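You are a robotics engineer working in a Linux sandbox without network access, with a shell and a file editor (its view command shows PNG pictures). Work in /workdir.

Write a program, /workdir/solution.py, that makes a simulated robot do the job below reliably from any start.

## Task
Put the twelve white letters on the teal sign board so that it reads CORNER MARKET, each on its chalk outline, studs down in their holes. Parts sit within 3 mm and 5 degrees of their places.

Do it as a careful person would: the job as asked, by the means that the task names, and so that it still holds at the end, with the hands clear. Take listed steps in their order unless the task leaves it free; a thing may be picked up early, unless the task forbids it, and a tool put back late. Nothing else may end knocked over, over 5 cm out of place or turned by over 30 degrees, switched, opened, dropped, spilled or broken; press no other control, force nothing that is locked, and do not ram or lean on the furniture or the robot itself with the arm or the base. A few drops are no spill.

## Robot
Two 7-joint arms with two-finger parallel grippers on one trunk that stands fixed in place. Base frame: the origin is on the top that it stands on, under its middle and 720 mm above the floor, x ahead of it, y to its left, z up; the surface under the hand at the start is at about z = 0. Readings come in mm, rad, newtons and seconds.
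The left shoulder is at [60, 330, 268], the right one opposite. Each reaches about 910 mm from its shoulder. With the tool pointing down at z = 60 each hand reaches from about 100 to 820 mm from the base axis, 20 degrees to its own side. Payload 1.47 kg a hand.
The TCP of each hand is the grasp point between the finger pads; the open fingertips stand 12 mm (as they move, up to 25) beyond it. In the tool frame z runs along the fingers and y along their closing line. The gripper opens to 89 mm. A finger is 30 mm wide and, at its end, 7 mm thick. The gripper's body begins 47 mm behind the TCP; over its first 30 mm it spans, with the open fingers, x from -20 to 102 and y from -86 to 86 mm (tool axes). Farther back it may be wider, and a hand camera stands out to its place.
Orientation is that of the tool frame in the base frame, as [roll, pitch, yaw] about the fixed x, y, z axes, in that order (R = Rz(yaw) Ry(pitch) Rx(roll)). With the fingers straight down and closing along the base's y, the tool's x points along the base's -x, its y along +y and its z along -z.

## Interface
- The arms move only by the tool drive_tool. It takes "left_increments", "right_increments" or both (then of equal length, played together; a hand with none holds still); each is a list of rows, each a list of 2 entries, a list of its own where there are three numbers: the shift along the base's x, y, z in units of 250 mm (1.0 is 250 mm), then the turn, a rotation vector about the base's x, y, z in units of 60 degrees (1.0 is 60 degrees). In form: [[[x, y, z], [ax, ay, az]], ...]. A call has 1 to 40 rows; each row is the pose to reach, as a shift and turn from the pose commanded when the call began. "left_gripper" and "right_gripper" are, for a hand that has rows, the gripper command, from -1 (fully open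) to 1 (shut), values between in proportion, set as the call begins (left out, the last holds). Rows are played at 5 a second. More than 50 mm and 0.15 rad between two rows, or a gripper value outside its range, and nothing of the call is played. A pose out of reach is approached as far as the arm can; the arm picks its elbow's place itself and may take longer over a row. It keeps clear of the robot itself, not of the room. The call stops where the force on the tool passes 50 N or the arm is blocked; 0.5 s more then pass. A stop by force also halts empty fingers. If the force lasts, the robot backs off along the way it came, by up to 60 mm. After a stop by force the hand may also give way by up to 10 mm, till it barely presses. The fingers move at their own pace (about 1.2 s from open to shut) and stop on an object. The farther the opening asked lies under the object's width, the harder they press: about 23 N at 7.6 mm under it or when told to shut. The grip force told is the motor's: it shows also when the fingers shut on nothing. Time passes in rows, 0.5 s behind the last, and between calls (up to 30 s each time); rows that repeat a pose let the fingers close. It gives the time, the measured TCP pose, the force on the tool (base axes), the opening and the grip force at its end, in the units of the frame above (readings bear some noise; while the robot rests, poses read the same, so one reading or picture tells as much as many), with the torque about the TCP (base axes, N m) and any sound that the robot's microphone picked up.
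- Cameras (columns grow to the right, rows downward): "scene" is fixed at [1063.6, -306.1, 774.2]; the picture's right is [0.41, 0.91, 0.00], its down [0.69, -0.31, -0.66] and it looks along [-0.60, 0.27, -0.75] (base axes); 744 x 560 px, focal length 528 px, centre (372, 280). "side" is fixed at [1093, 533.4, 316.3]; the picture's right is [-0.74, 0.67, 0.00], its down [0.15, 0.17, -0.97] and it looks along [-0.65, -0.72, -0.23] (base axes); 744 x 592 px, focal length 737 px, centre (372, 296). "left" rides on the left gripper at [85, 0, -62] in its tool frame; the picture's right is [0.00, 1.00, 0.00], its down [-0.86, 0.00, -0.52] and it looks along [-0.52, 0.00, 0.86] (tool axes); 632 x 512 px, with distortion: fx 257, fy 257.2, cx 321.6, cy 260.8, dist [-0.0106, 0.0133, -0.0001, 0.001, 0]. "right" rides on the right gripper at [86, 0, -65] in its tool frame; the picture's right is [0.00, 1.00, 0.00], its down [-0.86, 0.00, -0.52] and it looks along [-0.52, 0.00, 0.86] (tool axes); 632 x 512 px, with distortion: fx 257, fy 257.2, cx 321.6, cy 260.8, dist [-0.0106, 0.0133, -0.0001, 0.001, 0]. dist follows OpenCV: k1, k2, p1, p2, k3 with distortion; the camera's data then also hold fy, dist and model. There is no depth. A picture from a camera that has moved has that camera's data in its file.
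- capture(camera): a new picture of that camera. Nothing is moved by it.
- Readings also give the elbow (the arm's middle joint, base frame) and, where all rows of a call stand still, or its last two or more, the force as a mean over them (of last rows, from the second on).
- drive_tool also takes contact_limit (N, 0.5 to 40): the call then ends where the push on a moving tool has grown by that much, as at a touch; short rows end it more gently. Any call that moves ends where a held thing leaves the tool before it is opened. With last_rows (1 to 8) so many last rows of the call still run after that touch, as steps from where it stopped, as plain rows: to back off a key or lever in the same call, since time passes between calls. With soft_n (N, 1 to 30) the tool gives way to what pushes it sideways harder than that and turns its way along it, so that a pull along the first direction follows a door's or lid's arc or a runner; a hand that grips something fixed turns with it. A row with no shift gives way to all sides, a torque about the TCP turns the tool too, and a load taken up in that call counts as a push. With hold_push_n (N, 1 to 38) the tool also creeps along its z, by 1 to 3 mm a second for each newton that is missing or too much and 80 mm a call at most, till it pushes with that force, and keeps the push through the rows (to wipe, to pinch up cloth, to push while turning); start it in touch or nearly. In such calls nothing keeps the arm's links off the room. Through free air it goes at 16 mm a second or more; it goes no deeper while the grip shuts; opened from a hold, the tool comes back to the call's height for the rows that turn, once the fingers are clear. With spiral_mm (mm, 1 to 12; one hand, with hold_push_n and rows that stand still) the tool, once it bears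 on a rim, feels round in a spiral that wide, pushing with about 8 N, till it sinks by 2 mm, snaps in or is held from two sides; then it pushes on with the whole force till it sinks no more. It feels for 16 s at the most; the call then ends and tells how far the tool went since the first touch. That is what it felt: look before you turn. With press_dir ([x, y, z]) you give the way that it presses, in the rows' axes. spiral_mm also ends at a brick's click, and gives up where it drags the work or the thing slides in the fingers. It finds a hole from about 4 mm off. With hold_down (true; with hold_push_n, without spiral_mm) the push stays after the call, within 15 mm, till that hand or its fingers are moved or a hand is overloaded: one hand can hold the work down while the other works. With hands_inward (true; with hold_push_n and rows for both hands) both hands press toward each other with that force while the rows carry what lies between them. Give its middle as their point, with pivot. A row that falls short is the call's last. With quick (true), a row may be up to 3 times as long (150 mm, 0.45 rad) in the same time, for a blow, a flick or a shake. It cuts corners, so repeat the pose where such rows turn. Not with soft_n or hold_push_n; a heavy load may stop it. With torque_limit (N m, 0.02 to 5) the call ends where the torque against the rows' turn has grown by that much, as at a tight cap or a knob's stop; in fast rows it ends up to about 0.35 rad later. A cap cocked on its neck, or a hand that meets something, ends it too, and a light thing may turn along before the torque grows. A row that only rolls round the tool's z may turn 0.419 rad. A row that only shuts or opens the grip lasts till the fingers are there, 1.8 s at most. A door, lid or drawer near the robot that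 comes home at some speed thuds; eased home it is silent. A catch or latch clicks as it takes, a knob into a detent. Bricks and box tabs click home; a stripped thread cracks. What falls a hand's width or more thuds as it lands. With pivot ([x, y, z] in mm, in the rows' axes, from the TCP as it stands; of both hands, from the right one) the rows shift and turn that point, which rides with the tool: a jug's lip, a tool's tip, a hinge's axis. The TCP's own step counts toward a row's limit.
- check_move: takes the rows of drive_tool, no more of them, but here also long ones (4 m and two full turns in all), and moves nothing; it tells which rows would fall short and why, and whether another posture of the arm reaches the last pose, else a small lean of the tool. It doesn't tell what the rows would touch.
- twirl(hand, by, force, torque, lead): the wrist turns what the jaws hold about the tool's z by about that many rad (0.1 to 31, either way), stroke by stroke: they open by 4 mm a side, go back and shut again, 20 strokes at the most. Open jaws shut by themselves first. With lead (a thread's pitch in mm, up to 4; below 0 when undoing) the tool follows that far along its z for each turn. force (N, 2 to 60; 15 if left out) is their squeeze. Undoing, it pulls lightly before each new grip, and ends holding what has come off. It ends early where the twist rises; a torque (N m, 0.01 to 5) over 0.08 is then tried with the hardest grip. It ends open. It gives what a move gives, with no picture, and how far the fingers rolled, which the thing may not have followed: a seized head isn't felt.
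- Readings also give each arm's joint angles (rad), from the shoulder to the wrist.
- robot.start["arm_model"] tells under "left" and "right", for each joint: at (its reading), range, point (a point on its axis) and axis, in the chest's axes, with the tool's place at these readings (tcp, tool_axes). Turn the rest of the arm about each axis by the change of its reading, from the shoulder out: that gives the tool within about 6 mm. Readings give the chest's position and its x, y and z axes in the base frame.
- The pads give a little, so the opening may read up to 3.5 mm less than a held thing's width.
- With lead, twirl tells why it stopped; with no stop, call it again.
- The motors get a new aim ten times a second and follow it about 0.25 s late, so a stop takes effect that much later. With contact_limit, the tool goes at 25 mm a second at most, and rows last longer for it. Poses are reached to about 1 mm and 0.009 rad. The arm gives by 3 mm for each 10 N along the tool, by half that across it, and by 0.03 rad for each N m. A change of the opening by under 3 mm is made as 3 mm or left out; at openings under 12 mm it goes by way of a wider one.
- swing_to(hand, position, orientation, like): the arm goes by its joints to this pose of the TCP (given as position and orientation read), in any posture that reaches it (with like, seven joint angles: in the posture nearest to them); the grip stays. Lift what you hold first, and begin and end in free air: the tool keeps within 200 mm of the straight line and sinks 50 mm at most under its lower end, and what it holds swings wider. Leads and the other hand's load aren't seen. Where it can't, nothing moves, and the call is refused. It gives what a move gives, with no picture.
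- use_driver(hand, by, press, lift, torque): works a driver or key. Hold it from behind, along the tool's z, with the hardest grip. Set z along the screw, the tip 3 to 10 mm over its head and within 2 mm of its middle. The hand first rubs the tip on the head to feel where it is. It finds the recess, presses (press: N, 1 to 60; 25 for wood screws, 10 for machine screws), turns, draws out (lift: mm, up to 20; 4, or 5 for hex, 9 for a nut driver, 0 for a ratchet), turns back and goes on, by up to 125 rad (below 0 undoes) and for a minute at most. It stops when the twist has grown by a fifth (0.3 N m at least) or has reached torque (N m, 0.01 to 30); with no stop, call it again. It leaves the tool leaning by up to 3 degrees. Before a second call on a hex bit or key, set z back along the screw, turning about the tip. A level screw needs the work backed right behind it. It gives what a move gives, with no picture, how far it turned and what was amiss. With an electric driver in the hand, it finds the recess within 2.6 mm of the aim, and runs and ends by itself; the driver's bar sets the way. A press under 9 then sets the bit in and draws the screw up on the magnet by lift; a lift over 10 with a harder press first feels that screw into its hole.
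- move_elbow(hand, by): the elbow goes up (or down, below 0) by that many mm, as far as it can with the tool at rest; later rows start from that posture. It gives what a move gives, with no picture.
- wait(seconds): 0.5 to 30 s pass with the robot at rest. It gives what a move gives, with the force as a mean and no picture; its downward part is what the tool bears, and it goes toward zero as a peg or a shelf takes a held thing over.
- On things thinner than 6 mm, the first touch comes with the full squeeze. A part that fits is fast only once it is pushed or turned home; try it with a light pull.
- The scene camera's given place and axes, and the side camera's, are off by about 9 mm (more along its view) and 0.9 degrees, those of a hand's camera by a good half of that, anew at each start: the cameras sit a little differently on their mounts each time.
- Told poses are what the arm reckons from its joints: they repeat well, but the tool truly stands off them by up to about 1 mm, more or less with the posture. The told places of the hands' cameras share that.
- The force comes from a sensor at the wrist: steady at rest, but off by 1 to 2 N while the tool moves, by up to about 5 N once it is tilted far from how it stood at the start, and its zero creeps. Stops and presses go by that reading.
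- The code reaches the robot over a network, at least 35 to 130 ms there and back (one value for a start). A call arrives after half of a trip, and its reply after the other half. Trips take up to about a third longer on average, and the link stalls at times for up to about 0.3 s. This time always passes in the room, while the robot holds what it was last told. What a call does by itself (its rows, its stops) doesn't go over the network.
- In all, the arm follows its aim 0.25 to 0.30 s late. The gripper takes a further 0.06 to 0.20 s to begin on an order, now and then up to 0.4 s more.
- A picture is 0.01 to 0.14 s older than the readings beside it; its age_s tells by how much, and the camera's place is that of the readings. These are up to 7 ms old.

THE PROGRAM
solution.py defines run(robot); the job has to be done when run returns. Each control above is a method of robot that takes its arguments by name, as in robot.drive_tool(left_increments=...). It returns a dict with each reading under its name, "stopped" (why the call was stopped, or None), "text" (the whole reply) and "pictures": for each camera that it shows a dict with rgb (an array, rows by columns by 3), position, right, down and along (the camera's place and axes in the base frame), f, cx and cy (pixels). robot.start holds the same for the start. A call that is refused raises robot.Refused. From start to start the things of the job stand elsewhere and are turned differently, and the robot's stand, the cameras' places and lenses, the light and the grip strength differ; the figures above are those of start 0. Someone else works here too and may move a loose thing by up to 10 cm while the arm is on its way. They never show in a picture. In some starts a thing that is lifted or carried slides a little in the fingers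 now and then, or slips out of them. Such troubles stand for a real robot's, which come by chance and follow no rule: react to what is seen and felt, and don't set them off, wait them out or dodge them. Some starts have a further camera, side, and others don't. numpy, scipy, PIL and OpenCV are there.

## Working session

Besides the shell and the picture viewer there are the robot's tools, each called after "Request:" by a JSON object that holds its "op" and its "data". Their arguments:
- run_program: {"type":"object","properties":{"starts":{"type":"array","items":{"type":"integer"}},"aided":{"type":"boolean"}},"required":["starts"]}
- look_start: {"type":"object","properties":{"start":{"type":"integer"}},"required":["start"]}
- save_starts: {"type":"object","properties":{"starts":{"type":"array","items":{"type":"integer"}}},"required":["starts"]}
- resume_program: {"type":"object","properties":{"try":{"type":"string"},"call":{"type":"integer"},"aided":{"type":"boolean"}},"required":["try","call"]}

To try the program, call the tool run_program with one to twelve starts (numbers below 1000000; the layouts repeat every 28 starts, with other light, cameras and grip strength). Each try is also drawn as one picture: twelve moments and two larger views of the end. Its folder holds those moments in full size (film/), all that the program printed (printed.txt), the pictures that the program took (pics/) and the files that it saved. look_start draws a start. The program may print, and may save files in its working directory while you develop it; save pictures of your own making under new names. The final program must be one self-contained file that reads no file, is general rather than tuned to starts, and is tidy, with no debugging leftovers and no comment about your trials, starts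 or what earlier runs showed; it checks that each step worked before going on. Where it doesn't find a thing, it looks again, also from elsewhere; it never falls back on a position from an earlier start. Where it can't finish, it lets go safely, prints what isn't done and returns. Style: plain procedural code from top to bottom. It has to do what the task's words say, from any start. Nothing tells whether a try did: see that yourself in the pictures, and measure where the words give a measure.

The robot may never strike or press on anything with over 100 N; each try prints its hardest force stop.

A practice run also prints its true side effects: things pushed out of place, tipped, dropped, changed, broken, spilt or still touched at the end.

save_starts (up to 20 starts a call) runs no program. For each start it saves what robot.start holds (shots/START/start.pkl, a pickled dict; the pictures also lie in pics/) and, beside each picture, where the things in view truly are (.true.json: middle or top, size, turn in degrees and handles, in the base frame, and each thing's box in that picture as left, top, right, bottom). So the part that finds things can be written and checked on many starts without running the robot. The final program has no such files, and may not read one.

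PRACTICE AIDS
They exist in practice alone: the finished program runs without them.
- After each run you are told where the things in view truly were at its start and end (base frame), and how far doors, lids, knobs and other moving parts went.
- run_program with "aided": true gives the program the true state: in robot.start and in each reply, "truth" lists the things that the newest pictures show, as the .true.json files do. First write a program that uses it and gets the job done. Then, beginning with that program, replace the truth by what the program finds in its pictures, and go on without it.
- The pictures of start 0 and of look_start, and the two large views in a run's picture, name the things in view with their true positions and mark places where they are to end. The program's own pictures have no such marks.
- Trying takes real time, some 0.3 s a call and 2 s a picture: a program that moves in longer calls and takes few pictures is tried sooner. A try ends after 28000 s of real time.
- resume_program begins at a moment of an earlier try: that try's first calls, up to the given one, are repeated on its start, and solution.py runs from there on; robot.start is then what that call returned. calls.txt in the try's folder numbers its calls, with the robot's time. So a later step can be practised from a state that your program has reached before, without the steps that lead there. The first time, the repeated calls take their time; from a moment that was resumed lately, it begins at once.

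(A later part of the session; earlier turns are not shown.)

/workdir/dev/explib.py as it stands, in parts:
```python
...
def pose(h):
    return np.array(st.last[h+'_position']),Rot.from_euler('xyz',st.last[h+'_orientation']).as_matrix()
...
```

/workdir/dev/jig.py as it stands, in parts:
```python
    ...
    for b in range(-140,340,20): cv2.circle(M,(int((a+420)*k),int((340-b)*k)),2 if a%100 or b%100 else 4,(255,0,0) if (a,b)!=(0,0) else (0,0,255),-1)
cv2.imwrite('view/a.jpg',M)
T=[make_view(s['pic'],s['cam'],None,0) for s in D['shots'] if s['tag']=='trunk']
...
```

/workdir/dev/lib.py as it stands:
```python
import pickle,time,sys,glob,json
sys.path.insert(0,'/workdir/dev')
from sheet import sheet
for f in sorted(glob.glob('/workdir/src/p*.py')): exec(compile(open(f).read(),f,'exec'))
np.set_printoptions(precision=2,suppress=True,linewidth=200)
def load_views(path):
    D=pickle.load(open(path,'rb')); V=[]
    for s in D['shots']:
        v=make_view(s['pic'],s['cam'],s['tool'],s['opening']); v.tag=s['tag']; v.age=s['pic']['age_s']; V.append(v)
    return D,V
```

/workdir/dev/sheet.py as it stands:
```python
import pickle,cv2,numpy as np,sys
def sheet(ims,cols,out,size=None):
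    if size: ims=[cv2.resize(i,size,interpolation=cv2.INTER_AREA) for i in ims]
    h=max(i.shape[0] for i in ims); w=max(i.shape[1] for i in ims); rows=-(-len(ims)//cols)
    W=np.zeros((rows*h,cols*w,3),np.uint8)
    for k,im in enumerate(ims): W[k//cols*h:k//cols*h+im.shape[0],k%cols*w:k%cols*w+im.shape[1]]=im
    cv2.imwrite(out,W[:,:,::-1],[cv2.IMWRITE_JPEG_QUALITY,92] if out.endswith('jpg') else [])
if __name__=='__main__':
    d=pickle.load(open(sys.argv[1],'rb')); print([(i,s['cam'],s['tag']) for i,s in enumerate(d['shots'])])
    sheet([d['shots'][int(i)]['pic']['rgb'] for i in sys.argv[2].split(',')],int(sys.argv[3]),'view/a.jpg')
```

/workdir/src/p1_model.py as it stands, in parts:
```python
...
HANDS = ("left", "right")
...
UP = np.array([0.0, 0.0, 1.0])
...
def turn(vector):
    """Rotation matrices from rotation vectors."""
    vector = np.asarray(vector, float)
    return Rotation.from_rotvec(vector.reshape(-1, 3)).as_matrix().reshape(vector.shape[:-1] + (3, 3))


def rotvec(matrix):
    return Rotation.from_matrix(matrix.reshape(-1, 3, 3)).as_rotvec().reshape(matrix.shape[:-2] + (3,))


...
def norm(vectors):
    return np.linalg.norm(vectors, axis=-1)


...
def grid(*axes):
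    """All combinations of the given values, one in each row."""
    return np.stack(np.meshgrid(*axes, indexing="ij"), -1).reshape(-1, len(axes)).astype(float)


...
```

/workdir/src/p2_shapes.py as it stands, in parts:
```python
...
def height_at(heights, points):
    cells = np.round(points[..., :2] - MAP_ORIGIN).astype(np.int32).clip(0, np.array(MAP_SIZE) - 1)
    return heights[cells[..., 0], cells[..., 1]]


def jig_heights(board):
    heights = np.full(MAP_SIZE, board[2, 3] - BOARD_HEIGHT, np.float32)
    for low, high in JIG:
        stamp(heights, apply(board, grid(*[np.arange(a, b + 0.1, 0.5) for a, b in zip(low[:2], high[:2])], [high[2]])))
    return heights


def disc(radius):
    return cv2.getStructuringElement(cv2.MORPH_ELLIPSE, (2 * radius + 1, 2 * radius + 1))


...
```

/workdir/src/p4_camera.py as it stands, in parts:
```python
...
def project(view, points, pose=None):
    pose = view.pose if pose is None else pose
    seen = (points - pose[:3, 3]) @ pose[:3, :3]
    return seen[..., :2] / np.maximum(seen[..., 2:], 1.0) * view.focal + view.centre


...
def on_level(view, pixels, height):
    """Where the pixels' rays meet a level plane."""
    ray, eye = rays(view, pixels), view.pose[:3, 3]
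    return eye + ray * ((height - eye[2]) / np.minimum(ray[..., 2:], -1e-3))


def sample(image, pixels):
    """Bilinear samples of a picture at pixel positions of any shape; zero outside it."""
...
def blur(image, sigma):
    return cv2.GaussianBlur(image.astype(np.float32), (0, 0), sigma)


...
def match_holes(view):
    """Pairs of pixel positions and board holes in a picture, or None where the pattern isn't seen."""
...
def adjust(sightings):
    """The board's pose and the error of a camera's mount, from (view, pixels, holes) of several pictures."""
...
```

Request:
{"op": "run_program", "data": {"starts": [1,5,11,12,14,19,22,24,25], "aided": true}}

```text
start 1: the program ran to its end; ended at 82 s after 62 calls; force stops 0; side effects: none; picture: runs/008_start1/film.png
truly, at the start (base frame, mm): cut c letter middle [401.0, -113.0, 30.0], turned 180.0 degrees; cut o letter middle [38.0, 178.0, 14.0], turned 152.0 degrees; cut r letter middle [328.0, -248.0, 14.0], turned 46.0 degrees; cut n letter middle [659.0, -113.0, 30.0], turned 180.0 degrees; cut e letter middle [403.0, -299.0, 13.0], turned -29.0 degrees; cut r letter middle [699.0, 169.0, 14.0], turned -5.0 degrees; cut m letter middle [733.0, -162.0, 18.0], turned -135.0 degrees; cut a letter middle [509.0, -285.0, 12.0], turned 86.0 degrees; cut r letter middle [320.0, -123.0, 14.0], turned -6.0 degrees; cut k letter middle [707.0, -293.0, 14.0], turned 27.0 degrees; cut e letter middle [790.0, -13.0, 14.0], turned 162.0 degrees; cut t letter middle [232.0, -120.0, 12.0], turned 75.0 degrees; sign board middle [405.0, 36.0, 20.0], turned 180.0 degrees; sign jig board middle [405.0, -54.0, 13.0], turned 180.0 degrees
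truly, at the end (base frame, mm): cut c letter middle [401.0, -113.0, 30.0], turned 180.0 degrees; cut o letter middle [38.0, 178.0, 14.0], turned 152.0 degrees; cut r letter middle [328.0, -248.0, 14.0], turned 46.0 degrees; cut n letter middle [659.0, -113.0, 30.0], turned 180.0 degrees; cut e letter middle [403.0, -299.0, 13.0], turned -29.0 degrees; cut r letter middle [699.0, 169.0, 14.0], turned -5.0 degrees; cut m letter middle [733.0, -162.0, 18.0], turned -135.0 degrees; cut a letter middle [509.0, -285.0, 12.0], turned 86.0 degrees; cut r letter middle [320.0, -123.0, 14.0], turned -6.0 degrees; cut k letter middle [707.0, -293.0, 14.0], turned 27.0 degrees; cut e letter middle [790.0, -13.0, 14.0], turned 162.0 degrees; cut t letter middle [232.0, -120.0, 12.0], turned 75.0 degrees; orange t-shirt middle [928.0, -117.0, 44.0], its own corners (two of the hem, then the upper outer ends) [[920.0, -23.0, 3.0], [946.0, -127.0, 2.0], [801.0, -39.0, 10.0], [987.0, -48.0, 1.0]], the middle of its top edge [896.0, -227.0, 5.0], 12% lying open; sign jig board middle [405.0, -54.0, 13.0], turned 180.0 degrees
no cal right 0.45 1.57 1.57

start 5: the program ran to its end; ended at 89 s after 62 calls; force stops 0; side effects: none; picture: runs/008_start5/film.png
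truly, at the start (base frame, mm): cut c letter middle [401.0, -113.0, 30.0], turned 180.0 degrees; cut o letter middle [213.0, -142.0, 14.0], turned 112.0 degrees; cut r letter middle [646.0, -287.0, 14.0], turned -178.0 degrees; cut n letter middle [752.0, -68.0, 18.0], turned 18.0 degrees; cut e letter middle [721.0, -274.0, 16.0], turned -173.0 degrees; cut r letter middle [760.0, 53.0, 20.0], turned 71.0 degrees; cut m letter middle [435.0, -290.0, 14.0], turned -95.0 degrees; cut a letter middle [355.0, -274.0, 13.0], turned -36.0 degrees; cut r letter middle [314.0, -174.0, 14.0], turned 71.0 degrees; cut k letter middle [737.0, -160.0, 14.0], turned -16.0 degrees; cut e letter middle [652.0, 169.0, 16.0], turned -137.0 degrees; cut t letter middle [487.0, -113.0, 30.0], turned 90.0 degrees; sign board middle [405.0, 36.0, 20.0], turned 180.0 degrees; sign jig board middle [405.0, -54.0, 13.0], turned 180.0 degrees
truly, at the end (base frame, mm): cut c letter middle [401.0, -113.0, 30.0], turned 180.0 degrees; cut o letter middle [213.0, -142.0, 14.0], turned 112.0 degrees; cut r letter middle [646.0, -287.0, 14.0], turned -178.0 degrees; cut n letter middle [752.0, -68.0, 18.0], turned 18.0 degrees; cut e letter middle [721.0, -274.0, 16.0], turned -173.0 degrees; cut r letter middle [760.0, 53.0, 20.0], turned 71.0 degrees; cut m letter middle [435.0, -290.0, 14.0], turned -95.0 degrees; cut a letter middle [355.0, -274.0, 13.0], turned -36.0 degrees; cut r letter middle [314.0, -174.0, 14.0], turned 71.0 degrees; cut k letter middle [737.0, -160.0, 14.0], turned -16.0 degrees; cut e letter middle [652.0, 169.0, 16.0], turned -137.0 degrees; cut t letter middle [487.0, -113.0, 30.0], turned 90.0 degrees; orange t-shirt middle [928.0, -117.0, 44.0], its own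 corners (two of the hem, then the upper outer ends) [[920.0, -23.0, 3.0], [946.0, -127.0, 2.0], [799.0, -36.0, 12.0], [987.0, -48.0, 1.0]], the middle of its top edge [896.0, -227.0, 5.0], 12% lying open; sign jig board middle [405.0, -54.0, 13.0], turned 180.0 degrees
no cal right 0.45 1.57 1.57

start 11: the program ran to its end; ended at 86 s after 62 calls; force stops 0; side effects: none; picture: runs/008_start11/film.png
truly, at the start (base frame, mm): cut c letter middle [401.0, -113.0, 30.0], turned -180.0 degrees; cut o letter middle [301.0, 172.0, 14.0], turned -37.0 degrees; cut r letter middle [739.0, -98.0, 16.0], turned 143.0 degrees; cut n letter middle [640.0, -283.0, 14.0], turned -111.0 degrees; cut e letter middle [311.0, -263.0, 13.0], turned 6.0 degrees; cut r letter middle [766.0, 50.0, 14.0], turned 148.0 degrees; cut m letter middle [573.0, -113.0, 30.0], turned -180.0 degrees; cut a letter middle [568.0, -307.0, 14.0], turned -104.0 degrees; cut r letter middle [304.0, -96.0, 14.0], turned -179.0 degrees; cut k letter middle [731.0, -253.0, 14.0], turned -105.0 degrees; cut e letter middle [689.0, 150.0, 20.0], turned -149.0 degrees; cut t letter middle [487.0, -113.0, 30.0], turned 90.0 degrees; sign board middle [405.0, 36.0, 20.0], turned -180.0 degrees; sign jig board middle [405.0, -54.0, 13.0], turned -180.0 degrees
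truly, at the end (base frame, mm): cut c letter middle [401.0, -113.0, 30.0], turned -180.0 degrees; cut o letter middle [301.0, 172.0, 14.0], turned -37.0 degrees; cut r letter middle [739.0, -98.0, 16.0], turned 143.0 degrees; cut n letter middle [640.0, -283.0, 14.0], turned -111.0 degrees; cut e letter middle [311.0, -263.0, 13.0], turned 6.0 degrees; cut r letter middle [766.0, 50.0, 14.0], turned 148.0 degrees; cut m letter middle [573.0, -113.0, 30.0], turned -180.0 degrees; cut a letter middle [568.0, -307.0, 14.0], turned -104.0 degrees; cut r letter middle [304.0, -96.0, 14.0], turned -179.0 degrees; cut k letter middle [731.0, -253.0, 14.0], turned -105.0 degrees; cut e letter middle [689.0, 150.0, 20.0], turned -149.0 degrees; cut t letter middle [487.0, -113.0, 30.0], turned 90.0 degrees; orange t-shirt middle [928.0, -117.0, 44.0], its own corners (two of the hem, then the upper outer ends) [[920.0, -23.0, 3.0], [946.0, -127.0, 2.0], [799.0, -36.0, 12.0], [987.0, -48.0, 1.0]], the middle of its top edge [896.0, -227.0, 5.0], 12% lying open; sign jig board middle [405.0, -54.0, 13.0], turned -180.0 degrees
no cal right 0.45 1.57 1.57

start 12: the program ran to its end; ended at 87 s after 62 calls; force stops 0; side effects: none; picture: runs/008_start12/film.png
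truly, at the start (base frame, mm): cut c letter middle [401.0, -113.0, 30.0], turned 180.0 degrees; cut o letter middle [133.0, 84.0, 30.0], turned -90.0 degrees; cut r letter middle [453.0, -286.0, 14.0], turned 30.0 degrees; cut n letter middle [791.0, -62.0, 20.0], turned -19.0 degrees; cut e letter middle [722.0, -176.0, 13.0], turned 0.0 degrees; cut r letter middle [785.0, 148.0, 14.0], turned 1.0 degrees; cut m letter middle [667.0, -302.0, 14.0], turned -43.0 degrees; cut a letter middle [169.0, -146.0, 12.0], turned 65.0 degrees; cut r letter middle [133.0, -12.0, 30.0], turned -180.0 degrees; cut k letter middle [659.0, -201.0, 30.0], turned 180.0 degrees; cut e letter middle [563.0, 185.0, 13.0], turned 160.0 degrees; cut t letter middle [259.0, -170.0, 12.0], turned -139.0 degrees; sign board middle [405.0, 36.0, 20.0], turned 180.0 degrees; sign jig board middle [405.0, -54.0, 13.0], turned 180.0 degrees
truly, at the end (base frame, mm): cut c letter middle [401.0, -113.0, 30.0], turned 180.0 degrees; cut o letter middle [133.0, 84.0, 30.0], turned -90.0 degrees; cut r letter middle [453.0, -286.0, 14.0], turned 30.0 degrees; cut n letter middle [791.0, -62.0, 20.0], turned -19.0 degrees; cut e letter middle [722.0, -176.0, 13.0], turned 0.0 degrees; cut r letter middle [785.0, 148.0, 14.0], turned 1.0 degrees; cut m letter middle [667.0, -302.0, 14.0], turned -43.0 degrees; cut a letter middle [169.0, -146.0, 12.0], turned 65.0 degrees; cut r letter middle [133.0, -12.0, 30.0], turned -180.0 degrees; cut k letter middle [659.0, -201.0, 30.0], turned 180.0 degrees; cut e letter middle [563.0, 185.0, 13.0], turned 160.0 degrees; cut t letter middle [259.0, -170.0, 12.0], turned -139.0 degrees; orange t-shirt middle [928.0, -117.0, 43.0], its own corners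 (two of the hem, then the upper outer ends) [[920.0, -23.0, 3.0], [946.0, -127.0, 2.0], [802.0, -36.0, 8.0], [987.0, -48.0, 1.0]], the middle of its top edge [896.0, -227.0, 5.0], 12% lying open; sign jig board middle [405.0, -54.0, 13.0], turned 180.0 degrees
no cal right 0.45 1.57 1.57

start 14: the program ran to its end; ended at 85 s after 62 calls; force stops 0; side effects: none; picture: runs/008_start14/film.png
truly, at the start (base frame, mm): cut c letter middle [401.0, -113.0, 30.0], turned 180.0 degrees; cut o letter middle [41.0, 144.0, 13.0], turned -75.0 degrees; cut r letter middle [356.0, -283.0, 14.0], turned 42.0 degrees; cut n letter middle [748.0, -132.0, 14.0], turned -112.0 degrees; cut e letter middle [745.0, -239.0, 13.0], turned 163.0 degrees; cut r letter middle [677.0, -12.0, 30.0], turned 180.0 degrees; cut m letter middle [511.0, -302.0, 14.0], turned -62.0 degrees; cut a letter middle [186.0, -184.0, 12.0], turned -88.0 degrees; cut r letter middle [175.0, -101.0, 13.0], turned -13.0 degrees; cut k letter middle [633.0, -277.0, 17.0], turned -141.0 degrees; cut e letter middle [650.0, 176.0, 13.0], turned -162.0 degrees; cut t letter middle [294.0, -171.0, 12.0], turned 89.0 degrees; sign board middle [405.0, 36.0, 20.0], turned 180.0 degrees; sign jig board middle [405.0, -54.0, 13.0], turned 180.0 degrees
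truly, at the end (base frame, mm): cut c letter middle [401.0, -113.0, 30.0], turned 180.0 degrees; cut o letter middle [41.0, 144.0, 13.0], turned -75.0 degrees; cut r letter middle [356.0, -283.0, 14.0], turned 42.0 degrees; cut n letter middle [748.0, -132.0, 14.0], turned -112.0 degrees; cut e letter middle [745.0, -239.0, 13.0], turned 163.0 degrees; cut r letter middle [677.0, -12.0, 30.0], turned 180.0 degrees; cut m letter middle [511.0, -302.0, 14.0], turned -62.0 degrees; cut a letter middle [186.0, -184.0, 12.0], turned -88.0 degrees; cut r letter middle [175.0, -101.0, 13.0], turned -13.0 degrees; cut k letter middle [633.0, -277.0, 17.0], turned -141.0 degrees; cut e letter middle [650.0, 176.0, 13.0], turned -162.0 degrees; cut t letter middle [294.0, -171.0, 12.0], turned 89.0 degrees; orange t-shirt middle [928.0, -117.0, 44.0], its own corners (two of the hem, then the upper outer ends) [[920.0, -23.0, 3.0], [946.0, -127.0, 2.0], [799.0, -36.0, 12.0], [987.0, -48.0, 1.0]], the middle of its top edge [896.0, -227.0, 5.0], 12% lying open; sign jig board middle [405.0, -54.0, 13.0], turned 180.0 degrees
no cal right 0.45 1.57 1.57

start 19: the program ran to its end; ended at 87 s after 62 calls; force stops 0; side effects: none; picture: runs/008_start19/film.png
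truly, at the start (base frame, mm): cut c letter middle [401.0, -113.0, 30.0], turned 180.0 degrees; cut o letter middle [126.0, -105.0, 14.0], turned -121.0 degrees; cut r letter middle [224.0, -148.0, 14.0], turned -18.0 degrees; cut n letter middle [708.0, -251.0, 23.0], turned 25.0 degrees; cut e letter middle [794.0, -31.0, 17.0], turned -5.0 degrees; cut r letter middle [714.0, 169.0, 16.0], turned -30.0 degrees; cut m letter middle [322.0, -211.0, 14.0], turned 80.0 degrees; cut a letter middle [401.0, -201.0, 30.0], turned -90.0 degrees; cut r letter middle [133.0, -12.0, 30.0], turned -180.0 degrees; cut k letter middle [439.0, -273.0, 14.0], turned -91.0 degrees; cut e letter middle [806.0, 39.0, 14.0], turned 16.0 degrees; cut t letter middle [487.0, -113.0, 30.0], turned 90.0 degrees; sign board middle [405.0, 36.0, 20.0], turned 180.0 degrees; sign jig board middle [405.0, -54.0, 13.0], turned 180.0 degrees
truly, at the end (base frame, mm): cut c letter middle [401.0, -113.0, 30.0], turned 180.0 degrees; cut o letter middle [126.0, -105.0, 14.0], turned -121.0 degrees; cut r letter middle [224.0, -148.0, 14.0], turned -18.0 degrees; cut n letter middle [708.0, -251.0, 23.0], turned 25.0 degrees; cut e letter middle [794.0, -31.0, 17.0], turned -5.0 degrees; cut r letter middle [714.0, 169.0, 16.0], turned -30.0 degrees; cut m letter middle [322.0, -211.0, 14.0], turned 80.0 degrees; cut a letter middle [401.0, -201.0, 30.0], turned -90.0 degrees; cut r letter middle [133.0, -12.0, 30.0], turned -180.0 degrees; cut k letter middle [439.0, -273.0, 14.0], turned -91.0 degrees; cut e letter middle [806.0, 39.0, 14.0], turned 16.0 degrees; cut t letter middle [487.0, -113.0, 30.0], turned 90.0 degrees; orange t-shirt middle [928.0, -117.0, 44.0], its own corners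 (two of the hem, then the upper outer ends) [[920.0, -23.0, 3.0], [946.0, -127.0, 2.0], [805.0, -37.0, 2.0], [987.0, -48.0, 1.0]], the middle of its top edge [896.0, -227.0, 5.0], 12% lying open; sign jig board middle [405.0, -54.0, 13.0], turned 180.0 degrees
no cal right 0.45 1.57 1.57

start 22: the program ran to its end; ended at 82 s after 62 calls; force stops 0; side effects: none; picture: runs/008_start22/film.png
truly, at the start (base frame, mm): cut c letter middle [401.0, -113.0, 30.0], turned 180.0 degrees; cut o letter middle [254.0, -125.0, 14.0], turned 167.0 degrees; cut r letter middle [486.0, -260.0, 18.0], turned -119.0 degrees; cut n letter middle [659.0, -113.0, 30.0], turned 180.0 degrees; cut e letter middle [319.0, -99.0, 13.0], turned 156.0 degrees; cut r letter middle [644.0, 182.0, 14.0], turned -15.0 degrees; cut m letter middle [725.0, -188.0, 20.0], turned -101.0 degrees; cut a letter middle [630.0, -284.0, 12.0], turned 66.0 degrees; cut r letter middle [133.0, -12.0, 30.0], turned -180.0 degrees; cut k letter middle [702.0, -285.0, 14.0], turned -137.0 degrees; cut e letter middle [536.0, 173.0, 13.0], turned 10.0 degrees; cut t letter middle [287.0, -217.0, 12.0], turned 128.0 degrees; sign board middle [405.0, 36.0, 20.0], turned 180.0 degrees; sign jig board middle [405.0, -54.0, 13.0], turned 180.0 degrees
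truly, at the end (base frame, mm): cut c letter middle [401.0, -113.0, 30.0], turned 180.0 degrees; cut o letter middle [254.0, -125.0, 14.0], turned 167.0 degrees; cut r letter middle [486.0, -260.0, 18.0], turned -119.0 degrees; cut n letter middle [659.0, -113.0, 30.0], turned 180.0 degrees; cut e letter middle [319.0, -99.0, 13.0], turned 156.0 degrees; cut r letter middle [644.0, 182.0, 14.0], turned -15.0 degrees; cut m letter middle [725.0, -188.0, 20.0], turned -101.0 degrees; cut a letter middle [630.0, -284.0, 12.0], turned 66.0 degrees; cut r letter middle [133.0, -12.0, 30.0], turned -180.0 degrees; cut k letter middle [702.0, -285.0, 14.0], turned -137.0 degrees; cut e letter middle [536.0, 173.0, 13.0], turned 10.0 degrees; cut t letter middle [287.0, -217.0, 12.0], turned 128.0 degrees; orange t-shirt middle [928.0, -117.0, 44.0], its own corners (two of the hem, then the upper outer ends) [[920.0, -23.0, 3.0], [946.0, -127.0, 2.0], [799.0, -36.0, 12.0], [987.0, -48.0, 1.0]], the middle of its top edge [896.0, -227.0, 5.0], 12% lying open; sign jig board middle [405.0, -54.0, 13.0], turned 180.0 degrees
no cal right 0.45 1.57 1.57

start 24: the program ran to its end; ended at 82 s after 62 calls; force stops 0; side effects: none; picture: runs/008_start24/film.png
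truly, at the start (base frame, mm): cut c letter middle [451.0, -113.0, 30.0], turned 180.0 degrees; cut o letter middle [248.0, -110.0, 14.0], turned -158.0 degrees; cut r letter middle [519.0, -259.0, 18.0], turned -122.0 degrees; cut n letter middle [709.0, -113.0, 30.0], turned 180.0 degrees; cut e letter middle [428.0, -289.0, 16.0], turned 162.0 degrees; cut r letter middle [834.0, -45.0, 18.0], turned -15.0 degrees; cut m letter middle [623.0, -113.0, 30.0], turned 180.0 degrees; cut a letter middle [358.0, -144.0, 16.0], turned 111.0 degrees; cut r letter middle [183.0, -12.0, 30.0], turned -180.0 degrees; cut k letter middle [717.0, -276.0, 16.0], turned 170.0 degrees; cut e letter middle [792.0, 152.0, 14.0], turned 42.0 degrees; cut t letter middle [825.0, -111.0, 16.0], turned -172.0 degrees; sign board middle [455.0, 36.0, 20.0], turned 180.0 degrees; sign jig board middle [455.0, -54.0, 13.0], turned 180.0 degrees
truly, at the end (base frame, mm): cut c letter middle [451.0, -113.0, 30.0], turned 180.0 degrees; cut o letter middle [248.0, -110.0, 14.0], turned -158.0 degrees; cut r letter middle [519.0, -259.0, 18.0], turned -122.0 degrees; cut n letter middle [709.0, -113.0, 30.0], turned 180.0 degrees; cut e letter middle [428.0, -289.0, 16.0], turned 162.0 degrees; cut r letter middle [834.0, -45.0, 18.0], turned -15.0 degrees; cut m letter middle [623.0, -113.0, 30.0], turned 180.0 degrees; cut a letter middle [358.0, -144.0, 16.0], turned 111.0 degrees; cut r letter middle [183.0, -12.0, 30.0], turned -180.0 degrees; cut k letter middle [717.0, -276.0, 16.0], turned 170.0 degrees; cut e letter middle [792.0, 152.0, 14.0], turned 42.0 degrees; cut t letter middle [825.0, -111.0, 16.0], turned -172.0 degrees; orange t-shirt middle [978.0, -117.0, 44.0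], its own corners (two of the hem, then the upper outer ends) [[970.0, -23.0, 3.0], [996.0, -127.0, 2.0], [849.0, -36.0, 4.0], [1037.0, -48.0, 1.0]], the middle of its top edge [946.0, -227.0, 5.0], 12% lying open; sign jig board middle [455.0, -54.0, 13.0], turned 180.0 degrees; sign board middle [455.0, 36.0, 20.0], turned 180.0 degrees
no cal right 0.45 1.57 1.57

start 25: the program ran to its end; ended at 88 s after 62 calls; force stops 0; side effects: none; picture: runs/008_start25/film.png
truly, at the start (base frame, mm): cut c letter middle [401.0, -113.0, 30.0], turned -180.0 degrees; cut o letter middle [132.0, 168.0, 14.0], turned -10.0 degrees; cut r letter middle [246.0, -114.0, 14.0], turned 119.0 degrees; cut n letter middle [763.0, -109.0, 14.0], turned -167.0 degrees; cut e letter middle [313.0, -125.0, 13.0], turned -89.0 degrees; cut r letter middle [602.0, 166.0, 14.0], turned -98.0 degrees; cut m letter middle [258.0, -205.0, 14.0], turned -40.0 degrees; cut a letter middle [177.0, -111.0, 14.0], turned -59.0 degrees; cut r letter middle [133.0, -12.0, 30.0], turned -180.0 degrees; cut k letter middle [772.0, -199.0, 14.0], turned 14.0 degrees; cut e letter middle [765.0, 56.0, 13.0], turned 0.0 degrees; cut t letter middle [448.0, -297.0, 12.0], turned -99.0 degrees; sign board middle [405.0, 36.0, 20.0], turned 180.0 degrees; sign jig board middle [405.0, -54.0, 13.0], turned 180.0 degrees
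truly, at the end (base frame, mm): cut c letter middle [401.0, -113.0, 30.0], turned -180.0 degrees; cut o letter middle [132.0, 168.0, 14.0], turned -10.0 degrees; cut r letter middle [246.0, -114.0, 14.0], turned 119.0 degrees; cut n letter middle [763.0, -109.0, 14.0], turned -167.0 degrees; cut e letter middle [313.0, -125.0, 13.0], turned -89.0 degrees; cut r letter middle [602.0, 166.0, 14.0], turned -98.0 degrees; cut m letter middle [258.0, -205.0, 14.0], turned -40.0 degrees; cut a letter middle [177.0, -111.0, 14.0], turned -59.0 degrees; cut r letter middle [133.0, -12.0, 30.0], turned -180.0 degrees; cut k letter middle [772.0, -199.0, 14.0], turned 14.0 degrees; cut e letter middle [765.0, 56.0, 13.0], turned 0.0 degrees; cut t letter middle [448.0, -297.0, 12.0], turned -99.0 degrees; orange t-shirt middle [928.0, -117.0, 44.0], its own corners (two of the hem, then the upper outer ends) [[920.0, -23.0, 3.0], [946.0, -127.0, 2.0], [799.0, -36.0, 12.0], [987.0, -48.0, 1.0]], the middle of its top edge [896.0, -227.0, 5.0], 12% lying open; sign jig board middle [405.0, -54.0, 13.0], turned 180.0 degrees
no cal right 0.45 1.57 1.57
```

```bash
cd /workdir; cat > dev/prep.py <<'E'
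exec(open('/workdir/dev/lib.py').read())
import os
for p in sorted(glob.glob('runs/00[78]_start*/shots.pkl')):
    n=int(p.split('start')[1].split('/')[0])
    D,V=load_views(p); out={}
    for h in HANDS:
        S=[(v,*m) for v in V if v.hand==h and v.tag=='cal' for m in [match_holes(v)] if m is not None]
        b,m,r=adjust(S); out[h]=(b,m)
        print(n,h,len(S),b[:3,3],rotvec(b[:3,:3]@turn(np.pi*UP))*1000,m[:3,3],rotvec(m[:3,:3])*1000,round(r,3))
    pickle.dump(dict(path=p,cal=out),open(f'dev/cal_{n}.pkl','wb'))
E
cat >> dev/lib.py <<'E'
def case(n):
    C=pickle.load(open(f'/workdir/dev/cal_{n}.pkl','rb')); D,V=load_views('/workdir/'+C['path'])
    V=[v for v in V if v.tag!='cal2']
    for v in V: v.pose=v.told@C['cal'][v.hand][1]
    th={}
    for f in glob.glob(f'/workdir/shots/{n%28}/pics/*.true.json'):
        for t in json.load(open(f))['things']:
            if 'letter' in t['name']: th[tuple(t['centre'])]=t
    return V,C['cal'],list(th.values())
E
rm dev/mosaic.npy; time python3 dev/prep.py
```

```text
26 left 5 [406.11  36.4   25.15] [-0.73  0.14 -0.06] [-2.15 -4.93 -3.93] [ 0.51 -5.18 -6.51] 0.081
26 right 4 [405.16  35.01  23.71] [-3.96  0.89 -0.52] [ 1.73  2.31 -2.5 ] [-4.96 -7.82 12.08] 0.097
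32 left 5 [405.14  35.6   26.91] [-0.93  0.02 -0.96] [-1.12 -1.26 -0.3 ] [-2.67 -1.08  1.69] 0.121
32 right 4 [404.82  35.49  25.48] [-1.26  0.76 -1.01] [1.3  0.67 8.81] [ 7.24 -9.48 -2.84] 0.102
1 left 5 [405.15  35.79  26.67] [0.3  1.32 0.05] [-1.81  0.78  7.95] [-7.61 -1.71  8.23] 0.077
1 right 4 [405.82  35.54  24.41] [-1.36  1.24 -0.88] [-0.4   0.06 -3.42] [-7.57  2.09 -3.45] 0.086
11 left 5 [405.49  36.22  26.25] [ 0.1   0.21 -0.6 ] [ 1.15 -5.59 -5.04] [-6.21  0.11  8.01] 0.113
11 right 4 [405.12  35.99  24.92] [-0.36  1.1  -0.62] [-0.48 -0.13 10.18] [-13.13  -3.7   -5.68] 0.064
12 left 5 [405.28  35.47  25.97] [-0.56  0.89 -0.77] [ 0.16 -1.34  0.76] [-2.04  0.63  8.35] 0.046
12 right 4 [406.45  35.46  24.33] [-1.06  0.4  -2.77] [ 2.57 -0.08 -4.95] [ 2.29 10.51  3.77] 0.072
14 left 5 [404.39  35.19  26.73] [-0.47  1.91 -0.3 ] [ 3.44 -1.51 -0.22] [ 3.   -4.94  1.2 ] 0.051
14 right 4 [403.75  36.07  24.79] [-1.46  2.23  0.71] [-0.94 -3.43  3.69] [ 1.69  2.06 -2.34] 0.062
19 left 5 [404.68  36.46  26.51] [-0.1   0.18 -0.73] [ -0.66   8.12 -14.18] [0.57 8.96 0.06] 0.045
19 right 4 [404.94  35.95  24.98] [-1.18 -0.15  1.11] [ 1.62  1.11 -0.64] [-10.58   0.85  -4.35] 0.053
22 left 5 [405.26  35.46  27.14] [-0.93 -2.16 -1.26] [ 0.23 -1.67 -1.42] [2.41 3.06 1.13] 0.054
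22 right 4 [405.08  35.13  25.91] [-2.01 -0.59 -1.93] [-1.11  1.25  8.72] [-1.36  1.36 -5.85] 0.067
24 left 5 [455.33  36.13  26.89] [-0.28 -0.64  0.44] [-0.55  4.99  4.69] [0.39 2.45 9.54] 0.055
24 right 4 [454.83  36.27  24.55] [-1.06 -0.14  1.13] [-3.26  0.79 13.03] [-8.9  -5.75 -2.34] 0.084
25 left 5 [404.43  35.58  26.05] [ 0.24  0.51 -1.14] [ 6.1   1.51 -5.15] [ 1.57 -4.93  0.51] 0.066
25 right 4 [404.42  35.88  24.9 ] [-1.25  0.67  0.9 ] [ 7.92 -1.73 -3.36] [-3.53 -9.36  6.23] 0.093
5 left 5 [405.11  35.35  26.74] [-1.38 -0.66 -1.91] [-2.29 -1.02 -2.11] [0.46 0.7  3.82] 0.055
5 right 4 [406.55  35.11  25.82] [-1.87 -1.67 -3.76] [  3.48  -1.92 -17.06] [-5.24 -5.47 -6.65] 0.065/workdir/src/p4_camera.py:65: RuntimeWarning: divide by zero encountered in divide
  shade = sample(green, near) / sample(ground, centre)
/workdir/src/p4_camera.py:65: RuntimeWarning: invalid value encountered in divide
  shade = sample(green, near) / sample(ground, centre)

real	0m7.081s
user	0m9.879s
sys	0m0.484s
```

```bash
cd /workdir; cat > dev/t1.py <<'E'
exec(open('/workdir/dev/lib.py').read())
ims=[]
for n in (1,5,11,12,19,22,24,25):
    V,cal,T=case(n); S=[v for v in V if v.tag=='survey' and v.hand=='right']
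    v=S[0]; s=blur(v.rgb,.7)+3; c=np.log(s[...,0]/s[...,2]); L=np.log(s[...,1])
    sl=np.s_[40:330,120:600]
    ims+= [v.rgb[sl].astype(np.uint8), np.repeat((255-(c[sl]+.1)*400).clip(0,255).astype(np.uint8)[...,None],3,2)]
sheet(ims,4,'view/a.jpg')
E
python3 dev/t1.py
```

```text
(no output)
```

View /workdir/view/a.jpg

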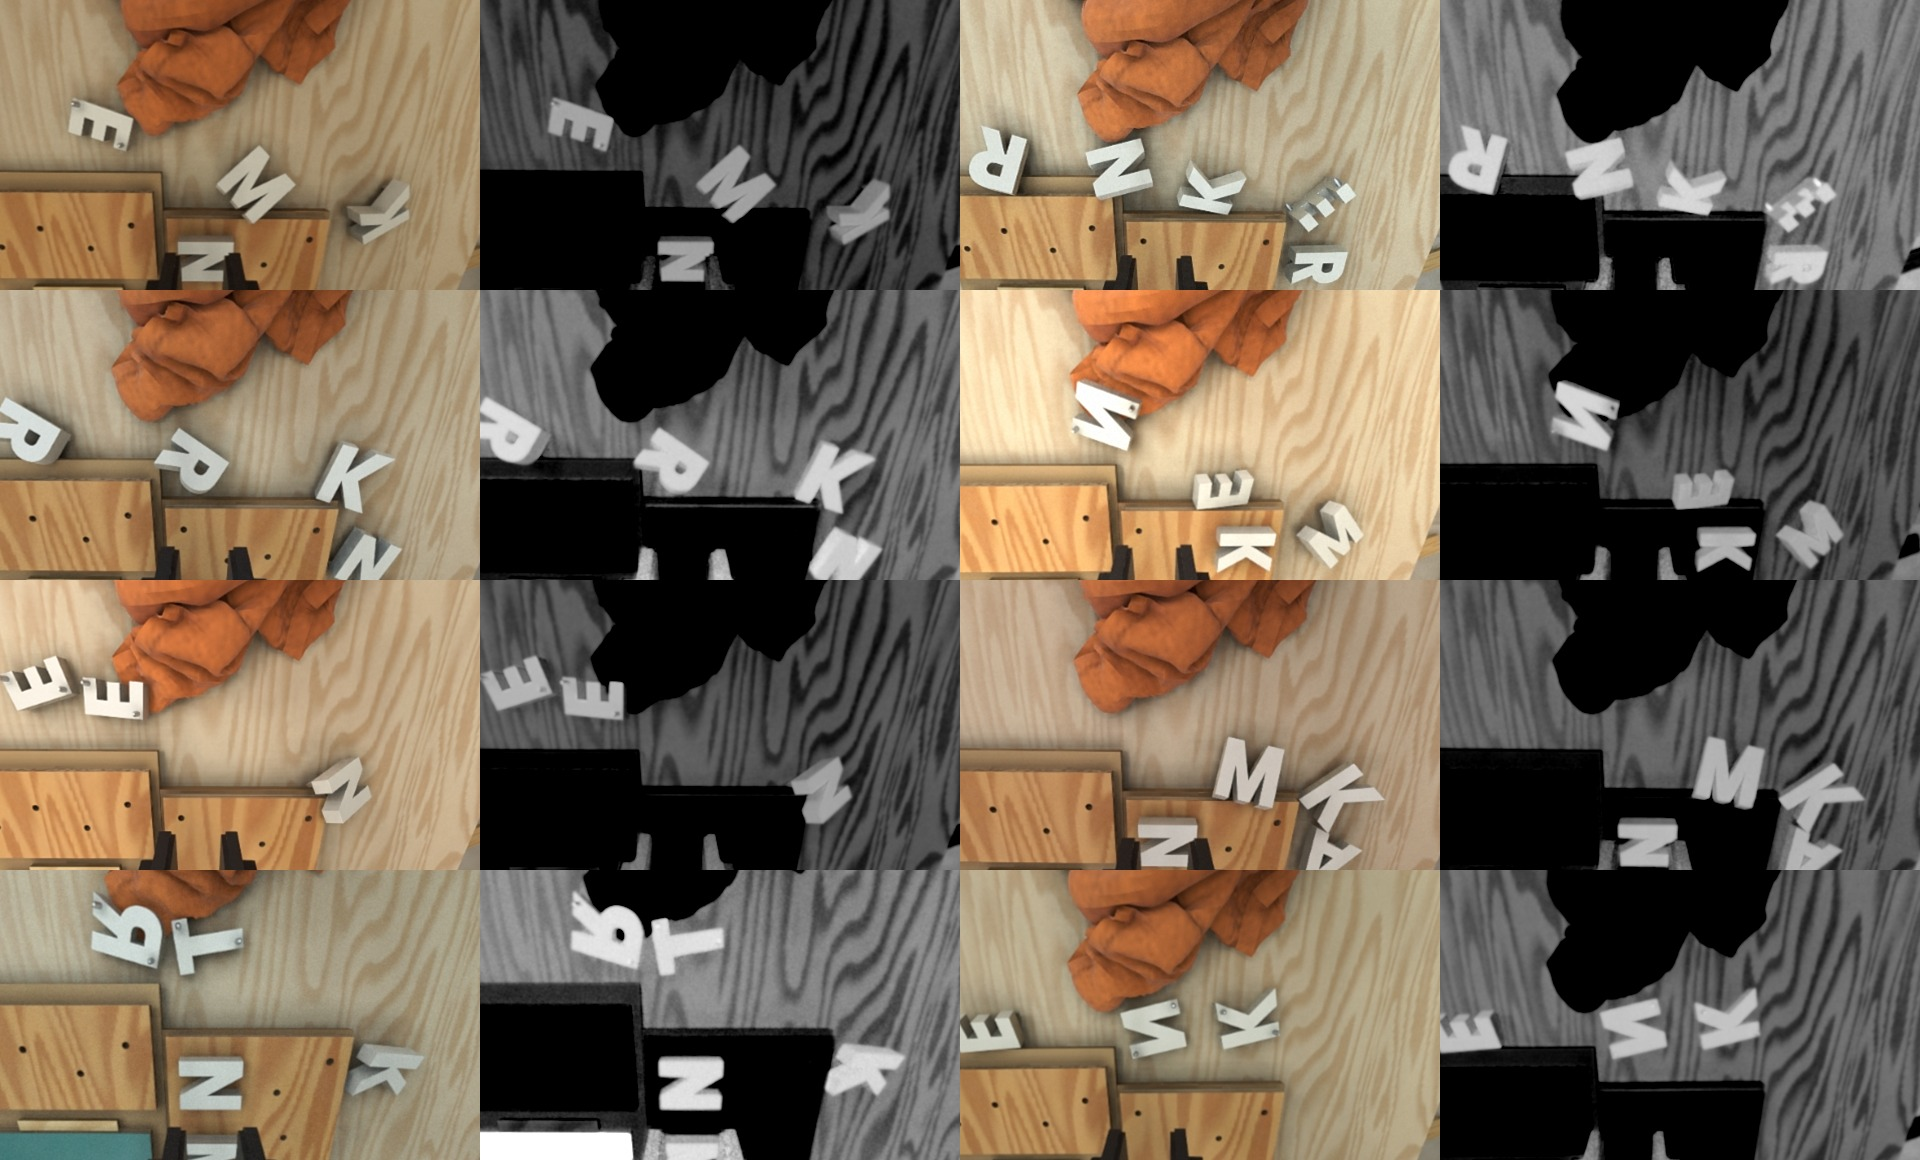

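```bash
cd /workdir; cat > dev/t2.py <<'E'
exec(open('/workdir/dev/lib.py').read())
for n in (1,5,11,12,19,22,24,25,26,32):
    V,cal,T=case(n); G=jig_heights(cal['left'][0]); G=cv2.dilate(G,disc(25))
    for h in HANDS:
        rows=[]
        for v in V:
            if v.hand!=h: continue
            s=blur(v.rgb,.7)+3; c=np.log(s[...,0]/s[...,2]); c2=np.log(s[...,0]/s[...,1])
            px=grid(np.arange(4,630,4),np.arange(4,290,4)); P=on_level(v,px,0)
            ok=(height_at(G,P)<6)&(P[:,0]>120)&(P[:,0]<790)&(abs(P[:,1])<380)
            cs=sample(c,px[ok]); 
            if len(cs)<500: continue
            L=[t for t in T if t['tilt']<25]
            w=[]
            for t in L:
                q=project(v,np.array(t['centre'])+grid(np.arange(-14,15,2),np.arange(-14,15,2),[13]))
                if (q>5).all() and (q<[625,290]).all(): w.append(np.percentile(sample(c,q),15))
            rows.append((*np.percentile(cs,[20,50,80]),np.median(w) if w else np.nan,np.median(sample(s[...,0],px[ok])),np.median(sample(c2,px[ok]))))
        rows=np.array(rows); print(n,h,'p20',rows[:,0].min().round(2),rows[:,0].max().round(2),'p50',rows[:,1].min().round(2),rows[:,1].max().round(2),'white',np.nanmin(rows[:,3]).round(2),np.nanmax(rows[:,3]).round(2),'R',rows[:,4].min().round(),rows[:,4].max().round(),'RG',np.median(rows[:,5]).round(2))
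E
python3 dev/t2.py
```

```text
1 left p20 0.24 0.34 p50 0.33 0.37 white 0.13 0.14 R 167.0 192.0 RG 0.12
1 right p20 0.3 0.34 p50 0.33 0.39 white 0.13 0.14 R 146.0 197.0 RG 0.12
5 left p20 0.22 0.25 p50 0.23 0.28 white 0.05 0.06 R 176.0 210.0 RG 0.09
5 right p20 0.16 0.2 p50 0.18 0.24 white -0.01 -0.0 R 167.0 204.0 RG 0.05
11 left p20 0.27 0.31 p50 0.3 0.34 white 0.09 0.12 R 188.0 229.0 RG 0.12
11 right p20 0.17 0.23 p50 0.21 0.27 white -0.01 0.03 R 165.0 194.0 RG 0.08
12 left p20 0.21 0.24 p50 0.23 0.27 white -0.0 0.06 R 220.0 247.0 RG 0.07
12 right p20 0.21 0.32 p50 0.25 0.35 white 0.02 0.12 R 217.0 257.0 RG 0.11
19 left p20 0.25 0.29 p50 0.27 0.33 white 0.08 0.09 R 166.0 198.0 RG 0.1
19 right p20 0.26 0.32 p50 0.28 0.35 white 0.09 0.1 R 182.0 232.0 RG 0.12
22 left p20 0.23 0.27 p50 0.25 0.3 white 0.06 0.08 R 194.0 226.0 RG 0.11
22 right p20 0.13 0.28 p50 0.25 0.31 white 0.05 0.08 R 173.0 217.0 RG 0.13
24 left p20 0.18 0.21 p50 0.2 0.24 white -0.01 0.02 R 165.0 195.0 RG 0.06
24 right p20 0.13 0.19 p50 0.16 0.23 white -0.04 -0.02 R 155.0 207.0 RG 0.04
25 left p20 0.19 0.22 p50 0.21 0.24 white 0.01 0.03 R 156.0 206.0 RG 0.06
25 right p20 0.22 0.26 p50 0.25 0.3 white 0.05 0.06 R 155.0 197.0 RG 0.08
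26 left p20 0.24 0.29 p50 0.27 0.32 white -0.0 0.08 R 201.0 249.0 RG 0.11
26 right p20 0.22 0.29 p50 0.25 0.33 white 0.01 0.07 R 192.0 241.0 RG 0.09
32 left p20 0.24 0.28 p50 0.26 0.31 white 0.06 0.09 R 169.0 212.0 RG 0.1
32 right p20 0.21 0.27 p50 0.23 0.3 white 0.02 0.05 R 149.0 200.0 RG 0.1
```

```bash
cd /workdir; cat > dev/t3.py <<'E'
exec(open('/workdir/dev/lib.py').read())
ims=[]
for n,names in ((1,'eo'),(5,'e'),(24,'ate'),(25,'an'),(32,'te'),(12,'r'),(19,'e'),(11,'a')):
    V,cal,T=case(n)
    for t in T:
        if t['name'][4] in names and t['tilt']>80:
            c=np.array(t['centre']); vs=[]
            for v in V:
                q=project(v,c)
                if (q>40).all() and (q<[590,270]).all(): vs.append((norm(v.pose[:3,3]-c),len(vs),v,q))
            for d,_,v,q in sorted(vs)[:2]:
                x,y=q.astype(int); ims.append(cv2.resize(v.rgb[y-40:y+40,x-40:x+40].astype(np.uint8),None,fx=3.2,fy=3.2,interpolation=cv2.INTER_CUBIC))
sheet(ims,8,'view/a.jpg')
E
python3 dev/t3.py
```

```text
(no output)
```

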